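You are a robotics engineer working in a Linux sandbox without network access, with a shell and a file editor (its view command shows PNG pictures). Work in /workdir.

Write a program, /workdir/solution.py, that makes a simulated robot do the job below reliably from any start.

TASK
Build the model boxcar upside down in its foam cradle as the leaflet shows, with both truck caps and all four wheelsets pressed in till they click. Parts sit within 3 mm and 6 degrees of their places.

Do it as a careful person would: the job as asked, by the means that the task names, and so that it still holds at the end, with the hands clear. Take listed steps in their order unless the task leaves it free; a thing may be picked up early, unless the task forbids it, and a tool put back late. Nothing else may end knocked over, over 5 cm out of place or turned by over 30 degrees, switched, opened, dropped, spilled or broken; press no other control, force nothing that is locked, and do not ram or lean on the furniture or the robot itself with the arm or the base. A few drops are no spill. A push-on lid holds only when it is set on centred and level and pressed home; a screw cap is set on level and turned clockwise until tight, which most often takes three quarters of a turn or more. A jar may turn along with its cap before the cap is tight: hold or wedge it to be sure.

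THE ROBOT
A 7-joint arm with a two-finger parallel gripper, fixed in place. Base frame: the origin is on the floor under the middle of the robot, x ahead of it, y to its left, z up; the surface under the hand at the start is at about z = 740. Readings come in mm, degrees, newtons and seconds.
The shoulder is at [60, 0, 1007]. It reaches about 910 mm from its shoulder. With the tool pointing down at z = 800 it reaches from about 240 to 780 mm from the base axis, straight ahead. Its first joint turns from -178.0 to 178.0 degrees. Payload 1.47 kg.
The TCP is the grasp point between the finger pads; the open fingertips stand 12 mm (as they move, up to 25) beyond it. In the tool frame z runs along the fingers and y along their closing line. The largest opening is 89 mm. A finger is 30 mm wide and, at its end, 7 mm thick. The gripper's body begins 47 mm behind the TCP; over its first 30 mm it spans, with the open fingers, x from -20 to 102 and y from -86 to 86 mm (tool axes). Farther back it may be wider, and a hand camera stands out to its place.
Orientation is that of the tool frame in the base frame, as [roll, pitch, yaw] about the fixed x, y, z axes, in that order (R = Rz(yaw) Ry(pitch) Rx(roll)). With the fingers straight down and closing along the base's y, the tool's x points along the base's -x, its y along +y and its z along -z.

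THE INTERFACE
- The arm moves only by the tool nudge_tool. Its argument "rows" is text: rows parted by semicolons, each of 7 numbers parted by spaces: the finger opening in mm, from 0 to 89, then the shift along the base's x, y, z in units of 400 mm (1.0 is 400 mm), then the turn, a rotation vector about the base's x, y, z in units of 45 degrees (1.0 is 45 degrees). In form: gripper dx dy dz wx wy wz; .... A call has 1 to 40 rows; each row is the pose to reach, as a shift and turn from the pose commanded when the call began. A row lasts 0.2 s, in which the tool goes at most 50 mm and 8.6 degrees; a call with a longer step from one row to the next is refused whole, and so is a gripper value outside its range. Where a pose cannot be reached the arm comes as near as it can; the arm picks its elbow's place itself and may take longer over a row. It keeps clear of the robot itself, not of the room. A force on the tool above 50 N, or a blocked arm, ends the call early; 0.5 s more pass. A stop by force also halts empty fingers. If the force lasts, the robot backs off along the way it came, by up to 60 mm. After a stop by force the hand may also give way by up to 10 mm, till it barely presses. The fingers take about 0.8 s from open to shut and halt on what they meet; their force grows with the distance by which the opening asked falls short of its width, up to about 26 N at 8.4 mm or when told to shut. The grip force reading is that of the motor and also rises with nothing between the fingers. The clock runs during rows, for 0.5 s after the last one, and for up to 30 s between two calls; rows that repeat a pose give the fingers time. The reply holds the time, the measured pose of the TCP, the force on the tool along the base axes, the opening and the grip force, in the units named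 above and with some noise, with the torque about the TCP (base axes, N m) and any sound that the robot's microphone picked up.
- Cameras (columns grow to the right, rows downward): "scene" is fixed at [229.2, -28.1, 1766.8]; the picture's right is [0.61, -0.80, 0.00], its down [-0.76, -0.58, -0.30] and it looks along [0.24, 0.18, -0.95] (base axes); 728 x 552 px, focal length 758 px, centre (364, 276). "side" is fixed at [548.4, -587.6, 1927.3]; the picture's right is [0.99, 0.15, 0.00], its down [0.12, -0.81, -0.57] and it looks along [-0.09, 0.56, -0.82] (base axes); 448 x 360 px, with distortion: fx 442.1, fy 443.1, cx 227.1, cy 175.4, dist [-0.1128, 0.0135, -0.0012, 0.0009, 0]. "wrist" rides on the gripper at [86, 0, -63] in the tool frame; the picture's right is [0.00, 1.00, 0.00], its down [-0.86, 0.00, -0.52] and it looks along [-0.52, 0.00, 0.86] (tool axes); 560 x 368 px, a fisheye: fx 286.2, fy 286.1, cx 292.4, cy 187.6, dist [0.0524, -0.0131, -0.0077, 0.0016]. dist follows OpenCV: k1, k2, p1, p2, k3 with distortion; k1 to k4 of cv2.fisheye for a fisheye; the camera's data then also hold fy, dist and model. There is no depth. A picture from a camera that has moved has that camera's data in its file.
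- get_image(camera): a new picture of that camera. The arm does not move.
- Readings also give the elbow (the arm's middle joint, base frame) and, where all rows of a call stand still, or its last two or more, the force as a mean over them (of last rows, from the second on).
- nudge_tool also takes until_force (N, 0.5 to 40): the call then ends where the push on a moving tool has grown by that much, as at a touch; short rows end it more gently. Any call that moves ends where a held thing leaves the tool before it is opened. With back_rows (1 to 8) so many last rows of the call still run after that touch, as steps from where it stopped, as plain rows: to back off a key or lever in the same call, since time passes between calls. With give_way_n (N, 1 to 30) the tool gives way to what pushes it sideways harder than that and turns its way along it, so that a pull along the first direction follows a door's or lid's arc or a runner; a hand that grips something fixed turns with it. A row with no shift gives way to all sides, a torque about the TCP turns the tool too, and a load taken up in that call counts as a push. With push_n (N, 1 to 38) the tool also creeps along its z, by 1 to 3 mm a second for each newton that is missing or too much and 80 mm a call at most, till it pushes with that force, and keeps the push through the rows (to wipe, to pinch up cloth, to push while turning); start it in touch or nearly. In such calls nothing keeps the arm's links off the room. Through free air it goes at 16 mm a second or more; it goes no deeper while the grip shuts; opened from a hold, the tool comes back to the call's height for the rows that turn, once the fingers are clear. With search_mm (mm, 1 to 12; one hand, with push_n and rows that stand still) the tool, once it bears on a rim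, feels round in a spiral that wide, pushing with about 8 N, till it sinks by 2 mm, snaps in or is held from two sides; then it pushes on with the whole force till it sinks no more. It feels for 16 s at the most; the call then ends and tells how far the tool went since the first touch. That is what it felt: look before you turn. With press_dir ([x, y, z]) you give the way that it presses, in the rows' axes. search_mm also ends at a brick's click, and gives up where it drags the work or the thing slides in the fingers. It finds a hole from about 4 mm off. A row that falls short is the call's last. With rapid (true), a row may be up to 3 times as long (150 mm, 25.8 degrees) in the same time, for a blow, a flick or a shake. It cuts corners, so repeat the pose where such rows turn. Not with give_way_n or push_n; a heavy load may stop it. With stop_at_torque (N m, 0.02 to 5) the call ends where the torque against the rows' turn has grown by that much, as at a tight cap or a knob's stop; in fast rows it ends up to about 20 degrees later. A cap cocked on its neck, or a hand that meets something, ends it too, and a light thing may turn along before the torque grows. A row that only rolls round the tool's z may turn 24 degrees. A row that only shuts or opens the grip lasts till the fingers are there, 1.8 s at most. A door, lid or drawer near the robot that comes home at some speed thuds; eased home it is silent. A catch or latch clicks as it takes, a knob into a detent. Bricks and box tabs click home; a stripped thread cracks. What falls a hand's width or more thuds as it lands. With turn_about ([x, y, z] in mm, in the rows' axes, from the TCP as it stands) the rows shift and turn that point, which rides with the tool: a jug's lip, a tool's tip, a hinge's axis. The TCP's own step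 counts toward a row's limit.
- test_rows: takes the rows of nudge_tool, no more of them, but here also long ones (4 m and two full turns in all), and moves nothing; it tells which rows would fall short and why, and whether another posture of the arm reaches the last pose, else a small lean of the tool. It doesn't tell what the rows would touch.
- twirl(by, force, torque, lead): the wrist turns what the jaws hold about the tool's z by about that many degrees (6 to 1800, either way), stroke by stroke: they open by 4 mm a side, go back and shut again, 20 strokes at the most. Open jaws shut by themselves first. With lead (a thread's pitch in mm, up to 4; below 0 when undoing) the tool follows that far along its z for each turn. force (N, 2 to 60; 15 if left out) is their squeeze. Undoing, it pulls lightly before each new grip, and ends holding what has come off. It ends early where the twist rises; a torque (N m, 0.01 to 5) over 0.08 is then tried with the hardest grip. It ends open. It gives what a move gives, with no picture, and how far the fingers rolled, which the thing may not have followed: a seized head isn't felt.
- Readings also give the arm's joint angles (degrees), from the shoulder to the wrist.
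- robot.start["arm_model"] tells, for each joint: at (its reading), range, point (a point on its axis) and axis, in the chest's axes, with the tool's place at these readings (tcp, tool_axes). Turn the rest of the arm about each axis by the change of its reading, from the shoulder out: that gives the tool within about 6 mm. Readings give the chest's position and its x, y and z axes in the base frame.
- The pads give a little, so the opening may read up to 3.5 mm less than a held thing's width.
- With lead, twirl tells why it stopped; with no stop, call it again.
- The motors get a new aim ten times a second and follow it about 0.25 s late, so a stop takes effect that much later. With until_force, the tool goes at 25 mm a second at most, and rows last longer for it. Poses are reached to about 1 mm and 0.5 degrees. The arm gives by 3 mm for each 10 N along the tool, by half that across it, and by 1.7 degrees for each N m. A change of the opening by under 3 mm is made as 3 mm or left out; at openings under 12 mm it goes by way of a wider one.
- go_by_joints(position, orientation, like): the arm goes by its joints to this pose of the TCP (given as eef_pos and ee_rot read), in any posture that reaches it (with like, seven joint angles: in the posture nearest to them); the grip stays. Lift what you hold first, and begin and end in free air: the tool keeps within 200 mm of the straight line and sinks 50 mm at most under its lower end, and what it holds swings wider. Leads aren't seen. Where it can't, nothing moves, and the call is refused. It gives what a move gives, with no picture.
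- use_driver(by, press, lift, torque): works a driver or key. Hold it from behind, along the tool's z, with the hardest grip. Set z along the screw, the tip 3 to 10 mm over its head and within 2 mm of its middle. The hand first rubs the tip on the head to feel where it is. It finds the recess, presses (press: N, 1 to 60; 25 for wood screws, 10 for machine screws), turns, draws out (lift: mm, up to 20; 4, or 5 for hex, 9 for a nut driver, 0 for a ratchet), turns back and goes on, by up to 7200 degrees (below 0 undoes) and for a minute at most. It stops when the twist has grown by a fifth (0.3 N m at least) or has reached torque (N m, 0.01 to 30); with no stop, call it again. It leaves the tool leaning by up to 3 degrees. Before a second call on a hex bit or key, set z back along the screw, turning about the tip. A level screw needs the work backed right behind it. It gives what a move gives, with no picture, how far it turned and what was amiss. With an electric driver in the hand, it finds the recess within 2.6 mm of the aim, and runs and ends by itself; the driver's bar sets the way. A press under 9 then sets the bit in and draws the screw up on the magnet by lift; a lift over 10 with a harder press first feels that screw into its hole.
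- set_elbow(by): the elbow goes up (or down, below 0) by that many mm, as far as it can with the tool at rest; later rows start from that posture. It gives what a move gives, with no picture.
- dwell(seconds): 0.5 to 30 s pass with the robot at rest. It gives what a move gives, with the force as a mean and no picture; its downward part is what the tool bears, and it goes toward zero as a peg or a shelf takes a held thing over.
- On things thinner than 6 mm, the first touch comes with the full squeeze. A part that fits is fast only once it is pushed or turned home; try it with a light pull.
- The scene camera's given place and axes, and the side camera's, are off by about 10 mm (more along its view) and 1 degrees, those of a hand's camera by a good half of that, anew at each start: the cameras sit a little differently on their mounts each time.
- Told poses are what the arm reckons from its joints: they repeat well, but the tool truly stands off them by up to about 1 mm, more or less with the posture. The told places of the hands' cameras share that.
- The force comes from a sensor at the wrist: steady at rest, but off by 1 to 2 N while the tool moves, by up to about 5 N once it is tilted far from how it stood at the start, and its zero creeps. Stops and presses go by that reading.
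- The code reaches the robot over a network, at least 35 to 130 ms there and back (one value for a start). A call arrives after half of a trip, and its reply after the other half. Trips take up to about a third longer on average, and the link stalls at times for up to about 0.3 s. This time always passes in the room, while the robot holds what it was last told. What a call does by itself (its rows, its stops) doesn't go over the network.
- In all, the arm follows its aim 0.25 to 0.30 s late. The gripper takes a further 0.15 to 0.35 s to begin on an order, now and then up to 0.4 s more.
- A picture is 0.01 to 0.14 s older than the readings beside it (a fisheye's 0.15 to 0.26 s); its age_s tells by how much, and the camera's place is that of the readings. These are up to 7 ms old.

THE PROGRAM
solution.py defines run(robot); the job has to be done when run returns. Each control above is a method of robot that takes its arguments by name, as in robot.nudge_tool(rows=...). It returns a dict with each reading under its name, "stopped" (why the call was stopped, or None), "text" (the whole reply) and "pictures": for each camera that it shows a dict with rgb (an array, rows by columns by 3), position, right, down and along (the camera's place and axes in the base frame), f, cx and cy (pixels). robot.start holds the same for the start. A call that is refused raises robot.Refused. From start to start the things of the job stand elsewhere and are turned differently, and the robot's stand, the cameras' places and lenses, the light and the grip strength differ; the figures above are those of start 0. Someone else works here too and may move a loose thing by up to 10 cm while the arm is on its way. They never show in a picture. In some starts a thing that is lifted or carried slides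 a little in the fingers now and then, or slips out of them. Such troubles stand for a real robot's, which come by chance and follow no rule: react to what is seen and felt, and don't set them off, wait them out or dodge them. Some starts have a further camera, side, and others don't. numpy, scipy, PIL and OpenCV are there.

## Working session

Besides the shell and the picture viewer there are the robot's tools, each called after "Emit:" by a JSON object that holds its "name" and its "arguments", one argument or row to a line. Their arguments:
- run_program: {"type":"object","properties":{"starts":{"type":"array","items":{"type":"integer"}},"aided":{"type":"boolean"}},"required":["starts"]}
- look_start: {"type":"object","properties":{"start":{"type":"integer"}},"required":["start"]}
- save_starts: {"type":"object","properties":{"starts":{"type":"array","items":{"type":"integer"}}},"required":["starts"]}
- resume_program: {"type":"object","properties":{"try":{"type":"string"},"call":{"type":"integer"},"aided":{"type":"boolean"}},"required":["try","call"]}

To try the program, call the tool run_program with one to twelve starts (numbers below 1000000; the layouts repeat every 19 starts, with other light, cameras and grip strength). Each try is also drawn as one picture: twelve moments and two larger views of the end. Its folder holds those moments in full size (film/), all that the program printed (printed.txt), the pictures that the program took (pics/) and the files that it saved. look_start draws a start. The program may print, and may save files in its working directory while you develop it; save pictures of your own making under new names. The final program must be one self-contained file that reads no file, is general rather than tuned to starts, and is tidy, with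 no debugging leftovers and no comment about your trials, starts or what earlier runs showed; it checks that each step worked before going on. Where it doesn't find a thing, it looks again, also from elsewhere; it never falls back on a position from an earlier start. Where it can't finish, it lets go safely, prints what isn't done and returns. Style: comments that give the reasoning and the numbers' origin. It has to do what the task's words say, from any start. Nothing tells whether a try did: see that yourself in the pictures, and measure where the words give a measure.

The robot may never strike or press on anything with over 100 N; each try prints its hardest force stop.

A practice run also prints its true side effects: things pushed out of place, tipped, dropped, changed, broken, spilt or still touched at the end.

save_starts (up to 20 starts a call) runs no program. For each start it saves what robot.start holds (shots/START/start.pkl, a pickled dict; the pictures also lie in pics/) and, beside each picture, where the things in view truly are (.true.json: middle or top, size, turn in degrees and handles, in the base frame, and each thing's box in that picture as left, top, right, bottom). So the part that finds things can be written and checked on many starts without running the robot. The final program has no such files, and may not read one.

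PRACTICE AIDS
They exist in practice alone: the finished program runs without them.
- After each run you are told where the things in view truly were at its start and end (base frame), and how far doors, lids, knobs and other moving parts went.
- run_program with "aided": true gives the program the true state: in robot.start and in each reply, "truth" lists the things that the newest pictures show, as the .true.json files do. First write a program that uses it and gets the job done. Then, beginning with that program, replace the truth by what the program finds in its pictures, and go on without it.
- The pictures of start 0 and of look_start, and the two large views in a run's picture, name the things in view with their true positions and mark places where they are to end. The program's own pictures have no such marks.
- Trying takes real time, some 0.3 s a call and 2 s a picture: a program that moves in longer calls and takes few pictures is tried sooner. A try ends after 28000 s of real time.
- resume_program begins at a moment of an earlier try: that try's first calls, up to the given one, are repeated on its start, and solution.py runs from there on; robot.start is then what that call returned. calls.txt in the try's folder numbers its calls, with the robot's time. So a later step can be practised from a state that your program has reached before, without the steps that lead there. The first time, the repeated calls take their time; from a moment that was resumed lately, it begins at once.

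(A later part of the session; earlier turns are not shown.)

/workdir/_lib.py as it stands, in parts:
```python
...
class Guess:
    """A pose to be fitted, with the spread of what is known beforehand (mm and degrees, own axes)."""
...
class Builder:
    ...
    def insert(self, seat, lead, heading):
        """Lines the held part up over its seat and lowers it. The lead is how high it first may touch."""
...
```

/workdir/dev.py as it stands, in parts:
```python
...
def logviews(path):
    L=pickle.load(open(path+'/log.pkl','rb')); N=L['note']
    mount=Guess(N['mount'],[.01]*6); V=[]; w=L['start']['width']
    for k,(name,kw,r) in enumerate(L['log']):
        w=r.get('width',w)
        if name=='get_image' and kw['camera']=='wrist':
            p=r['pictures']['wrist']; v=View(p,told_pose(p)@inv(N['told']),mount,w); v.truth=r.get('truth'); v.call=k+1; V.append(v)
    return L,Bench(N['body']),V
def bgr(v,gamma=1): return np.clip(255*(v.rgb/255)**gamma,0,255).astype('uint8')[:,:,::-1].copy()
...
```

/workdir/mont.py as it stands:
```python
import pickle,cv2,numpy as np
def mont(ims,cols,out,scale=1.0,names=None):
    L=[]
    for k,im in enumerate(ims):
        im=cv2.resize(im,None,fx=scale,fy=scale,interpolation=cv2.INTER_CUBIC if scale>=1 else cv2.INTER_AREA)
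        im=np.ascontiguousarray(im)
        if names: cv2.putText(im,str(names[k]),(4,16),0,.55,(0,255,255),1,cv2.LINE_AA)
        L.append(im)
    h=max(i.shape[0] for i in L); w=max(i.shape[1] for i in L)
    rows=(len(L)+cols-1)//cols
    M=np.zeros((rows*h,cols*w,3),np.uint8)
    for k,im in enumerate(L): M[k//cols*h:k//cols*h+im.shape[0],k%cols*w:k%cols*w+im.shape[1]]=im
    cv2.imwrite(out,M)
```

```bash
cd /workdir && cat src/k_build.py; cat dev.py state.py src/y_state.py
```

```text
# ---------------------------------------------------------------- picking up and setting down

TOUCH = 2.0  # N; open fingers fold from about 3 N on their tips


class Picker:
    """Gets a part of the wanted kind into the hand, square and upright."""

    def __init__(self, pilot):
        self.pilot, self.arm, self.bench = pilot, pilot.arm, pilot.bench
        self.grasp, self.opening, self.last_seen = None, None, None

    def pick(self, kind):
        for _ in range(12):
            thing, grasps = self.choose(kind)
            self.last_seen = thing.middle()
            if self.approach(thing, grasps) and self.close_on(thing):
                if self.grasp.fits:
                    return
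                self.set_down()
        raise Trouble(f"the {kind.name} could not be picked up")

    def choose(self, kind):
        """The loose part of this kind that is surest and easiest to take, and its grasps."""
        if not self.bench.loose(kind):
            search(self.pilot, kind, self.last_seen)
        options = [(thing, ranked_grasps(thing, self.bench)) for thing in self.bench.loose(kind)]
        options = [(thing, grasps) for thing, grasps in options if grasps]
        if not options:
            raise Trouble(f"the hand has no room to take a {kind.name}")
        return min(options, key=lambda option: option[1][0][0] + 1000 * max(0, 0.5 - option[0].score))

    def approach(self, thing, grasps):
        """Hovers over the part and has a close look. Tells whether it still lies ready for that grasp."""
        arm, bench = self.arm, self.bench
        for _, self.grasp, self.opening in grasps:
            hover = self.grasp.tool(thing.T) @ flat(z=-HOVER)
            # Wide open, the fingers hide less.
            wide = self.pilot.gap(hover, 89, bench.blocks()) > 10
            if self.pilot.travel(hover, 89 if wide else self.opening):
                break
        else:
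            raise Trouble(f"there is no clear way to the {thing.kind.name}")
        view, before = arm.look(), thing.T
        notice(view, bench)
        T, agreement = settle(view, thing.kind, thing.T)
        dbg('approach', thing.kind.name, self.grasp, 'moved', untwist(inv(before) @ T), 'agree', round(agreement, 2), thing in bench.things)
        if agreement < 0.55 or thing not in bench.things:
            bench.forget(thing)
            return False
        thing.T = T
        return (norm((T - before)[:3, 3]) < 8
                and room_for(self.grasp.tool(T), self.opening, bench.blocks(without=[thing])) > -0.5)

    def close_on(self, thing):
        """Goes down round the part, shuts the jaws and lifts. Tells whether the part came along."""
        arm, grasp = self.arm, self.grasp
        # The tips must not be lower than planned at any opening on the way to the grip.
        longest = max(tip_length(width) for width in np.linspace(grasp.grip.width, self.opening, 5))
        goal = grasp.tool(thing.T) @ flat(z=tip_length(grasp.grip.width) - longest)
        way = goal[:3, 2]
        arm.jaws(self.opening)
        arm.go(goal @ flat(z=-26), 10)
        # For a thin part the table is felt for, as the arm may be a millimetre off in height.
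        thin = grasp.depth < 4.5 and grasp.grip.floor < 1 and not grasp.rolls
        touched = arm.feel(way * (30 if thin else 26), TOUCH, 1.5)
        short = (goal - arm.tool)[:3, 3] @ way
        dbg('down', touched, round(short, 2))
        if short < 2.5:
            if touched:
                arm.go(arm.aim @ flat(z=tip_length(self.opening) - longest - 0.7))
            arm.jaws(0)
            dbg('shut', arm.width, grasp.grip.width)
            if grasp.grip.width - 3.5 < arm.width < grasp.span + 2.5:
                self.pilot.held, self.pilot.in_hand = thing, grasp.in_hand
                arm.rise(30, 8)
                return self.holds()
            arm.jaws(self.opening)
        arm.go(goal @ flat(z=-HOVER), 10)
        return False

    def holds(self):
        """Whether the part is still between the fingers. If it isn't, it has to be looked for."""
        pilot = self.pilot
        if pilot.held and self.arm.width < max(1.5, self.grasp.grip.width - 4):
            dbg('LOST', pilot.held.kind.name, apply(inv(self.bench.frame), self.arm.tool[:3, 3]))
            self.last_seen = self.arm.tool[:3, 3]
            self.bench.forget(pilot.held)
            pilot.held = None
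        return pilot.held is not None

    def spots(self):
        """Poses of the tool that put the held part on a free spot well within reach, the nearest first."""
        bench, grasp, thing = self.bench, self.grasp, self.pilot.held
        kind, obstacles = thing.kind, bench.blocks(without=[thing])
        points = bench.cells[::2, ::2].reshape(-1, 3)
        points = points[bench.over_table(points, 60) & (abs(norm((points - SHOULDER)[:, :2]) - 500) < 150)]
        heading = yaw_of(self.arm.aim @ grasp.in_hand)
        for point in sorted(points, key=lambda point: norm(point - self.arm.aim[:3, 3])):
            for turn in sorted(range(-180, 180, 30), key=abs):
                there = Thing(kind, flat(*point, heading + turn) @ flat(*-kind.middle[:2], -kind.low[2]))
                tool = there.T @ grasp.in_part
                if (clearance(placed(flat(z=20), there.blocks()), obstacles) > 20 and abs(wind(tool)) < 140
                        and clearance(there.blocks(), obstacles[1:]) > 20
                        and room_for(tool, grasp.span + 12, obstacles) > 3
                        and any(cost < 12 for cost, _, _ in ranked_grasps(there, bench, 12, [thing]))):
                    yield tool

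    def set_down(self):
        """Puts the held part on the table, where there is room for a square and upright grasp."""
        arm, pilot, thing = self.arm, self.pilot, self.pilot.held
        for tool in itertools.islice(self.spots(), 4):
            if pilot.travel(shifted(tool, 10 * UP)):
                hit = arm.feel(-16 * UP, TOUCH)
                dbg('set down', apply(inv(self.bench.frame), tool[:3, 3]), hit, round((arm.tool - tool)[2, 3], 1), arm.width)
                thing.T, pilot.held = arm.tool @ inv(self.grasp.in_part), None
                arm.jaws(self.grasp.span + 12)
                arm.go(arm.aim @ flat(z=-HOVER), 10)
                self.last_seen = thing.middle()
                self.bench.forget(thing)
                return
            if not self.holds():
                return
        raise Trouble(f"there is no room to set the {thing.kind.name} down")


# ---------------------------------------------------------------- building

class Seat:
    """A part's place: on the body, or in the truck of another seat.

    The lead is how far over its place the part first meets the post, the pins or the slots.
    The side is the end of the body over which the hand's camera stands while the part goes in.
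    """

    def __init__(self, kind, local, lead, side, truck=None):
        self.kind, self.local, self.lead, self.side, self.truck = kind, local, lead, side, truck
        self.thing, self.clicked = None, False

    def pose(self, bench):
        return (self.truck.thing.T if self.truck else bench.body) @ self.local

    def __str__(self):
        end = "" if self.kind.count == 1 else " at the " + ("left" if self.side < 0 else "right") + " end"
        return self.kind.name + end


def leaflet_steps():
    """The seats in the leaflet's order."""
    def on_posts(kind, z):
        return [Seat(kind, flat(side * POST, 0, z, 90 - 90 * side), POST_HEIGHT - z, side) for side in SIDES]

    trucks = on_posts(TRUCK, PLATE + RING)
    return [Seat(WEIGHT, flat(), 6, -1), Seat(UNDERFRAME, flat(), POST_HEIGHT, -1),
            *on_posts(COUPLER, PLATE), *trucks, *on_posts(CAP, PLATE + RING + BOLSTER),
            *(Seat(WHEELSET, flat(end * SLOT, 0, AXLE), 6.5, truck.side, truck) for truck in trucks for end in SIDES)]


# How far a part may rest over its place when it is let go. A cap goes its last 1.2 mm only as it
# clicks. With a wheelset, the fingertips meet the side frames 1.7 mm before the pins are down.
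SHORTFALL = {CAP: 1.2, WHEELSET: 1.7}


class Builder:
    def __init__(self, pilot):
        self.pilot, self.arm, self.bench = pilot, pilot.arm, pilot.bench
        self.picker, self.seats = Picker(pilot), leaflet_steps()

    def build(self):
        for seat in self.seats:
            for _ in range(5):
                if not seat.thing:
                    self.picker.pick(seat.kind)
                    self.put_in(seat)
                if self.check(seat) and (seat.kind not in SHORTFALL or self.click_home(seat)):
                    break
            else:
                raise Trouble(f"the {seat} would not go home")
            snap(self.pilot)
        for seat in self.seats:
            if seat.kind is TRUCK:
                self.square(seat)

    def unfinished(self):
        return [str(seat) for seat in self.seats if not seat.thing or (seat.kind in SHORTFALL and not seat.clicked)]

    # ---- measuring

    def fit_scene(self, view, side, extra):
        """Fits the model so far and one more sighting to a picture, each thing hiding the others."""
        bench = self.bench
        view.slack = Guess(np.eye(4), [0.7, 0.7, 0.15, 0.05, 0.05, 0.15])
        body = Sighting(view, BODY, Guess(bench.body, [1e-3] * 6))
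        parts = {seat: Sighting(view, seat.kind.shape, Guess(seat.thing.T, [0.3, 0.3, 0.05, 0.05, 0.05, 0.3]))
                 for seat in self.seats if seat.thing and seat.kind is not WEIGHT}
        everything = [body, *parts.values(), *extra]
        for sighting in everything:
            sighting.screens = [other for other in everything if other is not sighting]
        # A truck swivels freely on its post, and takes its wheelsets along.
        trucks = [seat for seat in parts if seat.kind is TRUCK and seat.side == side]
        for truck in trucks:
            parts[truck].guess.spread[5] = 3
            parts[truck].hunt([flat(yaw=yaw) for yaw in np.arange(-20, 20.1, 1)])
            for seat in parts:
                if seat.truck is truck:
                    parts[seat].guess = Guess(parts[truck].guess.T @ seat.local, [0.5, 0.5, 0.5, 1, 0.05, 2])
        fit(everything, [view.slack] + [sighting.guess for sighting in everything], (4, 3, 2, 1.5, 1.5))
        for truck in trucks:
            if parts[truck].agreement() > 0.5:
                T, nominal = parts[truck].guess.T, truck.pose(bench)
                truck.thing.T = flat(*T[:2, 3], nominal[2, 3], yaw_of(T))
                for seat in parts:
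                    if seat.truck is truck:
                        seat.thing.T = seat.pose(bench)
        NOTE.setdefault('fits', []).append((len(self.arm.robot.log), view.slack.T, [(s.guess.T, t.kind.name) for t, s in parts.items()], extra[0].guess.T if extra else None, extra and [k.name for k in KINDS if k.shape is extra[0].shape][0], extra and extra[0].held))
        self.dev = 'slack %s body %.2f truck %s' % (untwist(view.slack.T)[[0, 1, 2, 5]], body.agreement(), [(round(wrap(yaw_of(t.thing.T) - yaw_of(bench.body), 180), 1), round(parts[t].agreement(), 2)) for t in trucks])

    def measure(self, seat):
        """Fits the held part and the model in one picture: the tool's pose as the model sees it."""
        pilot, view, kind = self.pilot, self.arm.look(), seat.kind
        # The pads set the part's middle, roll and heading; along them it may have slid or turned.
        swing = 5 if kind is COUPLER else 0.3
        guess = Guess(self.picker.grasp.in_hand, [4, 0.4, 0.7, 0.3, 0.3 if kind is WHEELSET else 1, swing])
        held = Sighting(view, kind.shape, guess, held=True)
        held.hunt([flat(x, 0, 0, yaw) for x in np.arange(-6, 6.1, 0.5) for yaw in np.linspace(-2, 2, 7) * swing])
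        self.fit_scene(view, seat.side, [held])
        dbg('measure', self.dev, 'hand', untwist(inv(self.picker.grasp.in_hand) @ guess.T), round(held.agreement(), 2))
        pilot.in_hand = guess.T
        return view.tool @ view.slack.T

    # ---- putting a part in

    def tool_at(self, seat):
        """The tool's pose that has the held part in its seat, with the camera beyond the body's end."""
        T, in_hand = seat.pose(self.bench), self.pilot.in_hand
        heading = yaw_of(self.bench.body) + 90 - 90 * seat.side
        if seat.kind is CAP:
            return flat(*T[:3, 3], heading - yaw_of(inv(in_hand))) @ inv(in_hand)
        tools = [T @ flat(yaw=yaw) @ inv(in_hand) for yaw in range(0, 360, seat.kind.period)]
        return min(tools, key=lambda tool: abs(wrap(yaw_of(tool) - heading)))

    def line_up(self, seat):
        """Brings the part to 3 mm over where it may first touch. Returns the way from there into the seat."""
        arm, lags = self.arm, []
        for attempt in range(4):
            arm.follow([arm.aim] * 2)
            if not self.picker.holds():
                return None
            seen = self.measure(seat)
            # In the arm's own reckoning; it settles a few tenths of a millimetre off its aim.
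            home = arm.tool @ inv(seen) @ self.tool_at(seat)
            lags.append(untwist(inv(arm.aim) @ arm.tool))
            goal = shifted(home, (seat.lead + 3) * UP) @ twist(-np.mean(lags, axis=0))
            off = untwist(inv(arm.tool) @ home)
            dbg('off', off)
            reach = max(seat.kind.high[0], 20)
            if attempt and np.hypot(off[0], abs(off[1]) + reach * np.radians(abs(off[5]))) < 0.6:
                break
            # Steps of under half a millimetre are not followed, so each correction comes from above.
            arm.follow([shifted(goal, k * UP) for k in (3, 3, 1.5, 0)])
        return home

    def put_in(self, seat):
        """Carries the held part to its seat and lowers it in. One that won't go in is put back on the table."""
        arm, pilot, picker = self.arm, self.pilot, self.picker
        if not pilot.travel(shifted(self.tool_at(seat), (seat.lead + 8) * UP)) and picker.holds():
            raise Trouble(f"there is no clear way to the seat of the {seat}")
        for attempt in range(4):
            home = self.line_up(seat)
            if home is None:
                return
            arm.feel((home - arm.tool)[2, 3] * UP - 3 * UP, 4)
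            short = (arm.tool - home)[2, 3] - SHORTFALL.get(seat.kind, 0)
            dbg('sunk', seat, round(short, 2))
            if short > 2.2 and attempt and seat.kind is not WHEELSET and picker.holds():
                arm.push(8, search_mm=2.5)
                short = (arm.tool - home)[2, 3] - SHORTFALL.get(seat.kind, 0)
                dbg('search', round(short, 2))
                arm.aim = arm.tool
            if not picker.holds():
                return
            if short < 2.2:
                seat.thing, pilot.held = pilot.held, None
                seat.thing.T, seat.thing.fitted = seat.pose(self.bench), True
                arm.jaws(picker.grasp.grip.width + 8)
                arm.rise(25, 6)
                return
            arm.go(shifted(arm.aim, ((home - arm.tool)[2, 3] + seat.lead + 6) * UP), 4)
        picker.set_down()

    def over(self, T, side, height):
        """The upright tool over this place of the model, with the camera beyond that end."""
        heading = yaw_of(self.bench.body) + 90 - 90 * side
        return pose(T[:3, 3] + height * UP, downward(heading + wrap(yaw_of(T) - heading, 180)))

    def check(self, seat):
        """Looks whether the part lies in its seat, and keeps the books on it."""
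        T, kind = seat.pose(self.bench), seat.kind
        if not seat.thing and norm((self.picker.last_seen - T[:3, 3])[:2]) > 15:
            return False
        if not self.pilot.travel(self.over(T, seat.side, 65), 70):
            raise Trouble(f"the {seat} could not be looked at")
        view, thing, seat.thing = self.arm.look(), seat.thing, None
        guess = Guess(T, [0.5, 0.5, 1.5, 1, 0.1 if kind is WHEELSET else 1, 3])
        part = Sighting(view, kind.shape, guess)
        part.hunt([flat(yaw=yaw) for yaw in np.arange(-20, 20.1, 1) * (kind is TRUCK)])
        self.fit_scene(view, seat.side, [part])
        off = untwist(inv(seat.pose(self.bench)) @ guess.T)
        dbg('check', seat, self.dev, off, round(part.agreement(), 2))
        if part.agreement() > 0.5 and norm(off[:3]) < 2.5 and norm(off[3:5]) < 4:
            self.bench.forget(thing)
            seat.thing = Thing(kind, seat.pose(self.bench) @ flat(*off[:2], 0, off[5]), fitted=True)
            self.bench.things.append(seat.thing)
            return True
        self.bench.forget(thing)
        return False

    # ---- pressing

    def click_home(self, seat):
        """Presses with the shut fingers, which are rigid, harder step by step and no more than to the click."""
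        arm, T = self.arm, seat.pose(self.bench)
        if seat.kind is CAP:
            T, top = flat(*T[:3, 3], yaw_of(self.bench.body)), CAP.high[2]
        else:
            # The 30 mm fingertips lie across the axle, moved out from the cap by 7 mm to clear it.
            T, top = T @ flat(7 * np.sign(seat.local[0, 3])), 2.25
        home = self.over(T, seat.side, top + tip_length(0))
        if not (self.pilot.travel(shifted(home, 14 * UP), 0) and arm.feel(-18 * UP, TOUCH)):
            return False
        arm.heard.clear()
        short = (arm.tool - home)[2, 3]
        for force in np.arange(8, 28, 1.5) if short < 3.5 else ():
            arm.push(force)
            if {"snap", "click"} & set(arm.heard):
                seat.clicked = True
                break
        dbg('press', seat, round(short, 1), force if short < 3.5 else None, arm.heard, round((arm.tool - home)[2, 3], 1))
        arm.ease_off(32)
        if "pop" in arm.heard and seat.truck:
            # From about 20 N on an axle, the truck levers its cap off.
            cap = next(other for other in self.seats if other.kind is CAP and other.side == seat.side)
            cap.clicked = False
            if not self.click_home(cap):
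                raise Trouble(f"the {cap} came off")
        return seat.clicked

    def square(self, seat):
        """Turns a truck back in line with the body, by closing the jaws on its side frames."""
        arm = self.arm
        for _ in range(3):
            self.check(seat)
            if abs(wrap(yaw_of(seat.thing.T) - yaw_of(self.bench.body), 180)) < 2:
                return
            goal = self.over(seat.pose(self.bench), seat.side, 7 + tip_length(48))
            arm.go(shifted(goal, 22 * UP), 10)
            arm.feel(-22 * UP, TOUCH, 2)
            arm.jaws(44)
            dbg('square', arm.width, arm.force if 0 else '')
            arm.jaws(70)
            arm.rise(30, 8)
import pickle,sys,glob
ns={}
def load():
    src=''.join(open(f).read() for f in sorted(glob.glob('/workdir/src/[a-k]_*.py')))
    open('/workdir/_lib.py','w').write(src)
load()
from _lib import *
from mont import mont
def mount_of(start):
    T=pose(start['eef_pos'],Rotation.from_euler('xyz',start['ee_rot'],degrees=True).as_matrix())
    return inv(T)@told_pose(start['pictures']['wrist'])
def draw(sightings,scale=3,gamma=.7,crop=True,margin=15):
    v=sightings[0].view
    im=np.clip(255*(v.rgb/255)**gamma,0,255).astype('uint8')[:,:,::-1]
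    im=cv2.resize(im,None,fx=scale,fy=scale,interpolation=cv2.INTER_CUBIC)
    U=[]
    for s in sightings:
        s.outline(); U.append(s.uv)
        for q,o in zip(s.uv,s.outer):
            cv2.circle(im,tuple((((q+.5)*scale-.5)*16).astype(int).tolist()),12,(0,255,0) if o else (255,255,0),-1,cv2.LINE_AA,4)
    U=np.vstack(U)
    if crop and len(U):
        a=np.maximum(U.min(0)-margin,0); b=U.max(0)+margin
        im=im[int(a[1]*scale):int(b[1]*scale),int(a[0]*scale):int(b[0]*scale)]
    return im
def shapefit(make,par,free,sightings,guesses,reaches=(4,3,2,1.5,1.5,1.2),sp=1.0):
    """joint fit of shape parameters and poses"""
    par=dict(par); p0=dict(par)
    at={g:slice(6*k,6*k+6) for k,g in enumerate(guesses)}; n=6*len(guesses); m=len(free)
    for reach in reaches:
        sh=make(**par); shs=[make(**{**par,k:par[k]+1e-4}) for k in free]
        H=np.diag(np.concatenate([g.spread**-2.0 for g in guesses]+[np.ones(m)/sp**2]))
        b=H@np.concatenate([untwist(inv(g.T)@g.prior) for g in guesses]+[[p0[k]-par[k] for k in free]])
        R=[]
        for s in sightings:
            mine=getattr(s,'vary',True)
            if mine: s.shape=sh
            s.match(reach)
            r,w,sl=s.equations(.8*reach)
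            J=np.zeros((len(r),n+m))
            for g,K in sl.items():
                if g in at: J[:,at[g]]=K
            T=s.in_camera(); eye=inv(T)[:3,3]
            if mine:
              for j,s2 in enumerate(shs):
                E=s2.all_edges(eye)
                if len(E)!=len(sh.all_edges(eye)): print('count',free[j]); continue
                J[:,n+j]=((s.view.project(apply(T,E[s.index,0]))-s.uv)*s.normals).sum(1)*1e4
            H+=J.T@(J*w[:,None]); b+=J.T@(w*r); R.append((r,w))
        d=np.linalg.solve(H,b)
        for g in guesses: g.T=g.T@twist(d[at[g]])
        for j,k in enumerate(free): par[k]+=d[n+j]
    sd=np.sqrt(np.diag(np.linalg.inv(H)))
    r=np.concatenate([x[0] for x in R]); w=np.concatenate([x[1] for x in R])
    print('rms',np.sqrt((r*r*w).sum()/w.sum()).round(3),' '.join('%s=%.2f(%.2f)'%(k,par[k],sd[n+j]) for j,k in enumerate(free)))
    sh=make(**par)
    for s in sightings:
        if getattr(s,'vary',True): s.shape=sh
    return par
np.set_printoptions(precision=2,suppress=True,linewidth=180)
NAMES={'steel weight':WEIGHT,'underframe':UNDERFRAME,'knuckle coupler':COUPLER,'truck frame':TRUCK,'truck cap':CAP,'wheelset':WHEELSET}
def true_things(truth):
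    out=[]
    for t in (truth['things'] if isinstance(truth,dict) else truth):
        k=NAMES.get(t['name'])
        if k: 
            T=flat(*t['centre'],t['yaw'])@pose(-k.middle); out.append(Thing(k,T))
    return out
def logviews(path):
    L=pickle.load(open(path+'/log.pkl','rb')); N=L['note']
    mount=Guess(N['mount'],[.01]*6); V=[]; w=L['start']['width']
    for k,(name,kw,r) in enumerate(L['log']):
        w=r.get('width',w)
        if name=='get_image' and kw['camera']=='wrist':
            p=r['pictures']['wrist']; v=View(p,told_pose(p)@inv(N['told']),mount,w); v.truth=r.get('truth'); v.call=k+1; V.append(v)
    return L,Bench(N['body']),V
def bgr(v,gamma=1): return np.clip(255*(v.rgb/255)**gamma,0,255).astype('uint8')[:,:,::-1].copy()
def wire(im,v,blocks,col=(0,255,0),scale=1):
    for b in np.reshape(blocks,(-1,4,3)):
        s=np.array(list(itertools.product((-1,1),repeat=3))); c=b[0]+s@b[1:]
        for i in range(8):
            for j in range(i):
                if (s[i]!=s[j]).sum()==1:
                    P=np.linspace(c[i],c[j],60); Pc=apply(inv(v.camera()),P); uv=v.pixels(P)[unit(Pc)[:,2]>.4]
                    cv2.polylines(im,[(((uv+.5)*scale-.5)*16).astype('int32')],False,col,1,cv2.LINE_AA,4)
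def recal(L,b,V):
    N=L['note']; mount=Guess(N['told'],[8,8,8,.6,.6,.6]); mount.T=N['mount'].copy()
    for v in V: v.mount=mount; v.slack=Guess(np.eye(4),[.4,.4,.4,.05,.05,.05])
    g=Guess(b.body,[30,30,.001,.001,.001,10]); S=[Sighting(v,BODY,g) for v in V]
    fit(S,[g,mount]+[v.slack for v in V],(3,3,2,1.5,1.5)); b.set_body(g.T); return [round(s.agreement(),2) for s in S]
def measured(path,call):
    """sightings as fitted in the run at this call"""
    L=pickle.load(open(path+'/log.pkl','rb')) if isinstance(path,str) else path
    N=L['note']; K={k.name:k for k in KINDS}
    c,slack,things,held,kind=[f for f in N['fits'] if f[0]==call][0]
    p=L['log'][c-1][2]['pictures']['wrist']; w=[r['width'] for _,_,r in L['log'][:c] if 'width' in r][-1]
    v=View(p,told_pose(p)@inv(N['told']),Guess(N['mount'],[.01]*6),w); v.slack.T=slack
    S=[Sighting(v,BODY,Guess(N['body'],[1e-3]*6))]+[Sighting(v,K[n].shape,Guess(T,[.3,.3,.05,.05,.05,1])) for T,n in things]
    if held is not None: S.append(Sighting(v,K[kind].shape,Guess(held,[3,.3,.5,.3,1,1]),held=True))
    for s in S: s.screens=[o for o in S if o is not s]
    return S
"""usage: state.py RUN CALL -> src/y_state.py with restore(robot) (dev only)"""
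import sys,pickle,numpy as np
run,call=sys.argv[1],int(sys.argv[2])
L=pickle.load(open(run+'/log.pkl','rb')); N=L['note']
r=lambda T:'None' if T is None else 'np.array(%s)'%np.round(T,7).tolist()
S=[s for s in N.get('states',[]) if s[0]<=call]
things=S[-1][1] if S else []
open('src/y_state.py','w').write(f'''
def restore(robot):
    if 'wrist' not in robot.start['pictures']: robot.start['pictures']['wrist'] = robot.get_image(camera='wrist')['pictures']['wrist']
    arm = Arm(robot); arm.told_mount = {r(N['told'])}; arm.mount = Guess({r(N['mount'])}, [.01] * 6)
    bench = Bench({r(N['body'])}); bench.leaflet = {r(N['leaflet'])}
    K = {{k.name: k for k in KINDS}}
    for n, T, score, fitted in [{', '.join('(%r, %s, %.2f, %r)'%(n,r(T),s,f) for n,T,s,f in things)}]:
        bench.things.append(Thing(K[n], T, score)); bench.things[-1].fitted = fitted
    NOTE['body'] = bench.body; NOTE['mount'] = arm.mount.T; NOTE['told'] = arm.told_mount; NOTE['leaflet'] = bench.leaflet
    return Pilot(arm, bench)
''')

def restore(robot):
    if 'wrist' not in robot.start['pictures']: robot.start['pictures']['wrist'] = robot.get_image(camera='wrist')['pictures']['wrist']
    arm = Arm(robot); arm.told_mount = np.array([[0.001086, -0.8560302, -0.5169246, 85.9896075], [0.9999991, 0.0005502, 0.0011898, 0.2384609], [-0.0007341, -0.5169255, 0.8560301, -63.7506905], [0.0, 0.0, 0.0, 1.0]]); arm.mount = Guess(np.array([[-0.0118315, -0.8514832, -0.5242483, 79.855749], [0.9999281, -0.0111073, -0.0045265, -1.6884397], [-0.0019688, -0.5242642, 0.8515534, -55.1005309], [0.0, 0.0, 0.0, 1.0]]), [.01] * 6)
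    bench = Bench(np.array([[-0.0004389, 0.9999999, -0.0, 540.5359867], [-0.9999999, -0.0004389, -2e-07, 90.4608039], [-2e-07, 0.0, 1.0, 803.9413606], [0.0, 0.0, 0.0, 1.0]])); bench.leaflet = np.array([[0.0043457, 0.9999906, -0.0, 599.5495902], [-0.9999906, 0.0043457, -2e-07, 121.4349162], [-2e-07, 0.0, 1.0, 739.9413687], [0.0, 0.0, 0.0, 1.0]])
    K = {k.name: k for k in KINDS}
    for n, T, score, fitted in [('steel weight', np.array([[-0.0004389, 0.9999999, 0.0, 540.5359867], [-0.9999999, -0.0004389, -2e-07, 90.4608039], [-2e-07, -0.0, 1.0, 803.9413606], [0.0, 0.0, 0.0, 1.0]]), 1.00, True), ('underframe', np.array([[-0.0012024, 0.9999993, 1.5e-06, 540.623712], [-0.9999989, -0.0012024, -0.0008331, 90.5105601], [-0.0008331, -2.5e-06, 0.9999997, 804.0187166], [0.0, 0.0, 0.0, 1.0]]), 1.00, True), ('coupler', np.array([[0.0004398, -0.9999999, -3.8e-06, 540.5280417], [0.9999999, 0.0004398, -3.44e-05, 170.2676874], [3.44e-05, -3.8e-06, 1.0, 806.9293774], [0.0, 0.0, 0.0, 1.0]]), 1.00, True), ('coupler', np.array([[0.019182, 0.999816, 0.0001227, 540.2063921], [-0.9998159, 0.019182, -0.0003661, 9.9663291], [-0.0003683, -0.0001156, 0.9999999, 806.9331421], [0.0, 0.0, 0.0, 1.0]]), 1.00, True), ('truck frame', np.array([[-0.0166567, 0.9998613, 1.03e-05, 540.5733337], [-0.9998613, -0.0166567, 2.57e-05, 170.6541948], [2.59e-05, -9.9e-06, 1.0, 810.9535739], [0.0, 0.0, 0.0, 1.0]]), 1.00, True), ('truck frame', np.array([[-0.0010222, 0.9999995, 0.0001885, 540.8303343], [-0.9999993, -0.0010223, 0.0005554, 10.8236531], [0.0005556, -0.0001879, 0.9999998, 810.9906294], [0.0, 0.0, 0.0, 1.0]]), 1.00, True), ('truck cap', np.array([[-0.0004389, 0.9999999, 0.0, 540.5008747], [-0.9999999, -0.0004389, -2e-07, 10.4608095], [-2e-07, 0.0, 1.0, 815.9413446], [0.0, 0.0, 0.0, 1.0]]), 0.98, True)]:
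        bench.things.append(Thing(K[n], T, score)); bench.things[-1].fitted = fitted
    NOTE['body'] = bench.body; NOTE['mount'] = arm.mount.T; NOTE['told'] = arm.told_mount; NOTE['leaflet'] = bench.leaflet
    return Pilot(arm, bench)
```

```bash
cd /workdir; for s in 40 43; do echo == $s; cut -c1-200 runs/012_start$s/dev.txt | head -120; done
```

```text
== 40
34 things [('underfr', 0.74), ('truck f', 0.79), ('truck f', 0.77), ('wheelse', 0.61), ('coupler', 0.82), ('coupler', 0.78), ('steel w', 0.68), ('wheelse', 0.73), ('wheelse', 0.71), ('wheelse', 0.7), 
37 approach steel weight w22 turn 180 tilt 0 slide 0 skew 0 moved [3.5  0.02 0.15 0.   0.   0.02] agree 0.76 True
40 down False -0.33
41 shut 22.1 22
46 measure slack [ 0.31 -0.32  0.17  0.03] body 0.92 truck [] hand [-3.07  0.11  0.75 -0.    0.16 -0.15] 0.84
46 off [-3.11  0.32 14.13 -0.1  -0.19 -0.17]
49 measure slack [ 0.3  -0.24  0.09 -0.  ] body 0.93 truck [] hand [-3.07  0.12  0.76 -0.02  0.19 -0.16] 0.87
49 off [ 0.3  -0.21  9.4  -0.1  -0.24 -0.16]
50 sunk steel weight 0.3
56 check steel weight slack [ 0.17 -0.18  0.02 -0.06] body 0.92 truck [] [-0.08  0.33  0.27 -0.05  0.23 -0.04] 0.93
60 approach underframe w30 turn 0 tilt 0 slide 0 skew 0 moved [-0.01 -0.13  0.24 -0.   -0.   -0.07] agree 0.89 True
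63 down False -0.12
64 shut 30.0 30
67 LOST underframe [ -0.16 -45.16 122.06]
72 search underframe [ -0. -59.] 1
== 43
36 things [('underfr', 0.7), ('truck f', 0.74), ('truck f', 0.74), ('coupler', 0.8), ('steel w', 0.69), ('wheelse', 0.51), ('truck c', 0.89), ('coupler', 0.69), ('wheelse', 0.64), ('wheelse', 0.64), (
39 approach steel weight w22 turn 0 tilt 0 slide 0 skew 0 moved [-0.11  0.53  0.38 -0.   -0.   -0.15] agree 0.85 True
42 down False 0.59
43 shut 22.0 22
49 measure slack [0.22 0.   0.65 0.19] body 0.66 truck [] hand [-0.16  0.1  -0.22  0.02 -0.47 -0.01] 0.88
49 off [-0.33 -0.74 13.43 -0.09 -0.1  -0.35]
52 measure slack [ 0.32 -0.03  0.51  0.26] body 0.63 truck [] hand [-0.05  0.09 -0.13  0.02 -0.5  -0.09] 0.87
52 off [ 0.04 -0.18  9.26 -0.11 -0.15  0.03]
53 sunk steel weight 0.76
59 check steel weight slack [ 0.06 -0.16  0.12  0.01] body 0.91 truck [] [-0.61 -0.39  1.45  0.01  0.56  0.19] 0.89
63 approach underframe w30 turn 0 tilt 0 slide 0 skew 0 moved [-1.13 -0.68  0.28 -0.   -0.   -0.  ] agree 0.86 True
66 down False -0.35
67 shut 30.0 30
71 set down [ -69.11 -167.64   30.87] True 0.1 30.0
77 search underframe [ -90. -149.] 1
80 approach underframe w30 turn 0 tilt 0 slide 0 skew 0 moved [-1.01 -0.34  0.16 -0.   -0.   -0.05] agree 0.83 True
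83 down False 0.57
84 shut 30.0 30
89 measure slack [ 0.49 -0.26  0.   -0.02] body 0.73 truck [] hand [-0.69  0.13 -0.37 -0.09 -0.24 -0.15] 0.73
89 off [ 0.01 -0.28 26.57  0.11 -0.27  0.01]
92 measure slack [ 0.58 -0.34  0.01 -0.02] body 0.76 truck [] hand [-0.34  0.21  0.03  0.09 -0.48 -0.11] 0.73
92 off [-0.54  0.   22.41 -0.13 -0.01  0.05]
93 sunk underframe 0.21
99 check underframe slack [ 0.47 -0.28 -0.01 -0.02] body 0.89 truck [] [ 0.1   0.27 -0.35  0.3   0.2   0.07] 0.85
103 approach coupler w17 turn 0 tilt 0 slide 0 skew 0 moved [-0.68 -0.52 -0.18  0.   -0.   -0.22] agree 0.92 True
106 down True 0.11
108 shut 16.8 17
113 measure slack [ 1.46 -0.3  -0.06  0.01] body 0.79 truck [] hand [ 0.64  0.16  0.43 -0.02 -0.59  0.02] 0.88
113 off [-2.15 -0.02 23.91 -0.15 -0.56  0.23]
116 measure slack [ 0.82 -0.38 -0.05  0.02] body 0.72 truck [] hand [ 0.84  0.11  0.62 -0.05 -0.78  0.1 ] 0.89
116 off [ 0.1  -0.09 18.35  0.33 -0.25 -0.22]
117 sunk coupler at the left end 1.05
123 check coupler at the left end slack [ 0.8  -0.36 -0.2  -0.05] body 0.86 truck [] [ 0.05  0.    1.09  0.44 -0.58 -0.12] 0.87
127 approach coupler w12 turn 0 tilt 0 slide 0 skew 0 moved [-1.17 -0.89 -0.2   0.   -0.   -0.29] agree 0.87 True
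130 down False 0.19
131 shut 12.0 12
135 set down [-10.75 -89.29  27.12] True -0.3 12.0
141 search coupler [-30. -89.] 1
145 approach coupler w17 turn 0 tilt 0 slide 0 skew 0 moved [-0.87 -0.3  -0.31 -0.   -0.   -0.05] agree 0.85 True
148 down True -0.03
150 shut 16.8 17
155 measure slack [1.19 0.18 0.04 0.05] body 0.70 truck [] hand [ 0.84  0.05  0.68 -0.02 -0.7  -0.9 ] 0.84
155 off [-2.37 -0.54 23.98  0.21 -0.78 -1.02]
158 measure slack [1.14 0.07 0.26 0.02] body 0.88 truck [] hand [ 0.82 -0.02  0.61 -0.01 -0.79 -0.74] 0.84
158 off [ 0.69  0.47 18.2  -0.39  0.07  0.16]
161 measure slack [1.18 0.21 0.14 0.01] body 0.92 truck [] hand [ 1.   -0.02  0.78 -0.05 -0.82 -0.76] 0.84
161 off [ 0.46  0.3  18.88  0.17  0.11  0.16]
164 measure slack [1.5  0.21 0.15 0.01] body 0.92 truck [] hand [ 0.98  0.04  0.74 -0.01 -0.85 -0.82] 0.87
164 off [ 0.47  0.3  17.84  0.11  0.08  0.07]
165 sunk coupler at the right end 1.25
171 check coupler at the right end slack [ 1.24  0.16 -0.16  0.04] body 0.84 truck [] [ 0.28  0.09  1.47 -0.68 -0.75 -0.39] 0.87
175 approach truck frame w48 turn 0 tilt 0 slide 0 skew 0 moved [-0.76  0.54  0.17  0.   -0.   -0.25] agree 0.78 True
178 down False -0.47
179 shut 48.0 48
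185 measure slack [ 1.26 -0.14  0.08  0.03] body 0.70 truck [] hand [ 0.02  0.13  0.69  0.16 -0.63 -0.13] 0.77
185 off [-1.73 -0.19 20.56 -0.1  -0.48 -0.38]
188 measure slack [ 1.18 -0.23  0.01  0.02] body 0.74 truck [] hand [-0.19  0.1   0.51  0.09 -0.52  0.06] 0.77
188 off [ 0.57  0.06 14.69 -0.08  0.14  0.3 ]
189 sunk truck frame at the left end 0.19
195 check truck frame at the left end slack [ 1.19 -0.24 -0.14 -0.01] body 0.83 truck [] [-0.22 -0.18  0.44 -0.08  0.14  0.23] 0.73
200 approach truck frame w48 turn 0 tilt 0 slide -9 skew 0 moved [-1.14  0.54  0.25 -0.   -0.   -0.12] agree 0.76 True
203 down False -0.02
204 shut 48.0 48
209 measure slack [1.43 0.36 0.14 0.14] body 0.79 truck [] hand [-0.09 -0.06  0.75 -0.13 -0.2   0.03] 0.79
209 off [-1.82 -0.36 20.41  0.21  0.04  0.02]
212 measure slack [0.81 0.18 0.26 0.12] body 0.75 truck [] hand [-0.14 -0.03  0.74 -0.29  0.   -0.06] 0.8
212 off [ 0.93  0.29 15.21  0.39  0.21 -0.03]
215 measure slack [1.22 0.29 0.18 0.11] body 0.75 truck [] hand [-0.08 -0.02  0.73 -0.2  -0.25 -0.02] 0.81
215 off [-0.06  0.52 15.04 -0.16 -0.58 -0.  ]
216 sunk truck frame at the right end 0.75
222 check truck frame at the right end slack [ 0.96  0.52  0.03 -0.  ] body 0.79 truck [] [ 0.87 -0.02  1.67 -0.21 -0.77  0.08] 0.81
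226 approach truck cap w14 turn 135 tilt 0 slide 0 skew 0 moved [ 0.64  0.13 -0.03 -0.   -0.   -7.55] agree 0.7 True
229 down False -0.1
230 shut 13.6 14
235 measure slack [ 0.94 -0.42  0.15  0.02] body 0.84 truck [(0.3, 0.79)] hand [ 1.06 -0.28  0.17  0.01  0.15  0.  ] 0.76
235 off [-0.49 -1.17 14.73  0.05 -0.03 -0.05]
238 measure slack [ 0.95 -0.38  0.14  0.04] body 0.81 truck [(0.3, 0.81)] hand [ 0.83 -0.52  0.24  0.05  0.17 -0.  ] 0.8
238 off [-0.7   0.23 10.4   0.07 -0.09 -0.06]
241 measure slack [ 1.11 -0.33  0.07  0.02] body 0.81 truck [(0.3, 0.8)] hand [ 0.89 -0.48  0.25  0.03 -0.07  0.  ] 0.75
241 off [-0.12 -0.01 10.58  0.21  0.11 -0.04]
242 sunk truck cap at the left end 0.78
248 check truck cap at the left end slack [ 1.14 -0.45 -0.1  -0.01] body 0.84 truck [(0.0, 0.74)] [ 0.36  0.47  1.86 -0.1   0.26  0.  ] 0.9
253 press truck cap at the left end 1.9 8.0 ['snap'] 0.8
258 approach truck cap w14 turn 90 tilt 0 slide 0 skew 0 moved [-1.1   6.82  0.    0.    0.    3.29] agree 0.39 True
262 search truck cap [-345. -134.] 1
266 approach truck cap w14 turn 90 tilt 0 slide 0 skew 0 moved [-0.34  6.83 -0.01 -0.    0.   -6.47] agree 0.41 True
270 search truck cap [-345. -134.] 1
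274 approach truck cap w14 turn 90 tilt 0 slide 0 skew 0 moved [-0.57  7.44 -0.01 -0.   -0.    0.34] agree 0.47 True
278 search truck cap [-345. -134.] 1
282 approach truck cap w14 turn 90 tilt 0 slide 0 skew 0 moved [-0.22  7.55 -0.01  0.    0.   -8.08] agree 0.41 True
286 search truck cap [-345. -134.] 1
290 approach truck cap w14 turn 90 tilt 0 slide 0 skew 0 moved [-0.13  7.49 -0.01  0.    0.    1.72] agree 0.43 True
294 search truck cap [-345. -134.] 1
298 approach truck cap w14 turn 90 tilt 0 slide 0 skew 0 moved [-1.    6.34  0.01  0.   -0.    0.01] agree 0.45 True
302 search truck cap [-345. -134.] 1
306 approach truck cap w14 turn 90 tilt 0 slide 0 skew 0 moved [-0.41  7.14 -0.01  0.   -0.   -3.43] agree 0.42 True
310 search truck cap [-345. -134.] 1
314 approach truck cap w14 turn 90 tilt 0 slide 0 skew 0 moved [-0.29  7.24 -0.01  0.   -0.   -6.64] agree 0.43 True
318 search truck cap [-345. -134.] 1
322 approach truck cap w14 turn 90 tilt 0 slide 0 skew 0 moved [-1.31  7.5  -0.02 -0.   -0.   -3.39] agree 0.4 True
326 search truck cap [-345. -134.] 1
330 approach truck cap w14 turn 90 tilt 0 slide 0 skew 0 moved [-1.12  7.55 -0.01  0.   -0.   -0.  ] agree 0.46 True
334 search truck cap [-345. -134.] 1
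338 approach truck cap w14 turn 90 tilt 0 slide 0 skew 0 moved [-0.59  7.83 -0.02 -0.    0.   -5.51] agree 0.48 True
342 search truck cap [-345. -134.] 1
346 approach truck cap w14 turn 90 tilt 0 slide 0 skew 0 moved [-0.25  7.32 -0.02 -0.    0.   -7.26] agree 0.42 True
```

```bash
cd /workdir && python - <<'E'
import re
s=open('dev.py').read()
s=s.replace("c,slack,things,held,kind=[f","c,slack,things,held,kind,isheld=[f").replace("Guess(held,[3,.3,.5,.3,1,1]),held=True))","Guess(held,[3,.3,.5,.3,1,1]),held=bool(isheld)))")
open('dev.py','w').write(s)
E
cat mont.py; cat > v/a.py <<'E'
import sys; sys.path.insert(0,'/workdir')
from dev import *
L,b,V=logviews('runs/012_start43')
ims=[bgr(v) for v in V if v.call in (258,262)]
L,b,V=logviews('runs/012_start40')
ims+=[bgr(v) for v in V if v.call in (72,)]
ims.append(cv2.resize(cv2.imread('runs/012_start40/film/'+sorted(__import__('os').listdir('runs/012_start40/film'))[-1]),(560,368)))
cv2.imwrite('v/a.png',np.vstack([np.hstack(ims[:2]),np.hstack(ims[2:])]))
E
python v/a.py; ls runs/012_start40 runs/012_start40/film; grep -n "" runs/012_start53/dev.txt | cut -c1-190 | grep -v "measure\|off" | tail -42
```

```text
import pickle,cv2,numpy as np
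def mont(ims,cols,out,scale=1.0,names=None):
    L=[]
    for k,im in enumerate(ims):
        im=cv2.resize(im,None,fx=scale,fy=scale,interpolation=cv2.INTER_CUBIC if scale>=1 else cv2.INTER_AREA)
        im=np.ascontiguousarray(im)
        if names: cv2.putText(im,str(names[k]),(4,16),0,.55,(0,255,255),1,cv2.LINE_AA)
        L.append(im)
    h=max(i.shape[0] for i in L); w=max(i.shape[1] for i in L)
    rows=(len(L)+cols-1)//cols
    M=np.zeros((rows*h,cols*w,3),np.uint8)
    for k,im in enumerate(L): M[k//cols*h:k//cols*h+im.shape[0],k%cols*w:k%cols*w+im.shape[1]]=im
    cv2.imwrite(out,M)
runs/012_start40:
calls.txt
dev.txt
film
film.png
log.pkl
pics
printed.txt
solution.py

runs/012_start40/film:
00_0s.png
01_11s.png
02_16s.png
03_31s.png
04_41s.png
05_68s.png
06_82s.png
07_88s.png
08_103s.png
09_119s.png
10_126s.png
11_137s.png
102:276 set down [-212.94   -3.05   22.58] True 0.2 53.2
103:282 search coupler [-210.    1.] 1
104:286 approach coupler w17 turn 180 tilt 0 slide 0 skew 0 moved [ 0.65  0.15  0.01 -0.   -0.   -0.24] agree 0.91 True
105:289 down True -0.3
106:291 shut 16.7 17
111:300 sunk coupler at the right end 0.22
112:306 check coupler at the right end slack [ 0.89  0.2  -0.18 -0.08] body 0.92 truck [] [-0.21  0.14  0.62 -0.01 -0.71  0.  ] 0.89
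113:310 approach truck frame w48 turn 180 tilt 0 slide 0 skew 0 moved [ 0.61 -0.04  0.26  0.    0.   -0.06] agree 0.86 True
114:313 down False -0.1
115:314 shut 47.9 48
120:324 sunk truck frame at the left end 0.19
121:330 check truck frame at the left end slack [ 0.41 -0.48 -0.19 -0.14] body 0.88 truck [] [ 0.17 -0.2   0.83  0.09 -0.12 -0.04] 0.81
122:334 approach truck frame w4 turn 0 tilt 0 slide 0 skew 0 moved [-0.86 -0.88 -0.03 -0.   -0.   -0.02] agree 0.84 True
123:337 down False 0.17
124:338 shut 4.2 4
125:342 set down [289.94  51.7   31.75] True 0.7 4.2
126:348 search truck frame [270.  61.] 1
127:352 approach truck frame w48 turn 0 tilt 0 slide 0 skew 0 moved [-0.46 -0.23  0.34 -0.   -0.   -0.15] agree 0.87 True
128:355 down False -0.1
129:356 shut 48.3 48
134:365 sunk truck frame at the right end 0.31
135:371 check truck frame at the right end slack [ 0.89  0.34 -0.09 -0.1 ] body 0.87 truck [] [ 0.75  0.12  0.98 -0.12 -0.88 -0.07] 0.79
136:375 approach truck cap w14 turn 135 tilt 0 slide 0 skew 0 moved [ 0.07  0.16 -0.06 -0.    0.    3.96] agree 0.83 True
137:378 down False -0.46
138:379 shut 14.1 14
145:391 sunk truck cap at the left end 0.81
146:397 check truck cap at the left end slack [ 0.39 -0.21 -0.11 -0.06] body 0.90 truck [(-0.5, 0.79)] [-0.01  0.37  1.46  0.06  0.32  0.  ] 0.93
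147:403 press truck cap at the left end 1.9 9.5 ['snap'] 0.4
148:409 approach truck cap w14 turn 0 tilt 0 slide 5 skew 0 moved [-0.76 -0.43 -0.03  0.    0.    2.12] agree 0.72 True
149:412 down False -0.59
150:413 shut 13.7 14
159:428 sunk truck cap at the right end -0.09
160:434 check truck cap at the right end slack [ 1.08  0.22  0.04 -0.14] body 0.91 truck [(-0.0, 0.77)] [ 0.07  0.27  1.23 -0.02  0.28 -0.  ] 0.92
161:452 press truck cap at the right end 1.8 27.5 [] 1.3
162:457 check truck cap at the right end slack [ 1.13  1.09  0.01 -0.03] body 0.93 truck [(-0.1, 0.78)] [ 0.15  0.21  1.25 -0.04  0.32  0.  ] 0.95
163:475 press truck cap at the right end 1.9 27.5 [] 1.3
164:480 check truck cap at the right end slack [ 1.14  0.89  0.06 -0.04] body 0.90 truck [(-0.0, 0.74)] [ 0.03  0.18  1.12 -0.15  0.32  0.  ] 0.95
165:498 press truck cap at the right end 1.9 27.5 [] 1.3
166:503 check truck cap at the right end slack [ 1.12  0.71 -0.09 -0.05] body 0.92 truck [(-0.1, 0.77)] [ 0.09  0.19  1.05 -0.13  0.36  0.  ] 0.94
167:521 press truck cap at the right end 2.1 27.5 [] 1.6
168:526 check truck cap at the right end slack [ 1.47  1.02  0.03 -0.03] body 0.91 truck [(-0.1, 0.77)] [ 0.23  0.22  1.23 -0.14  0.28  0.  ] 0.94
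169:544 press truck cap at the right end 1.8 27.5 [] 1.5
```

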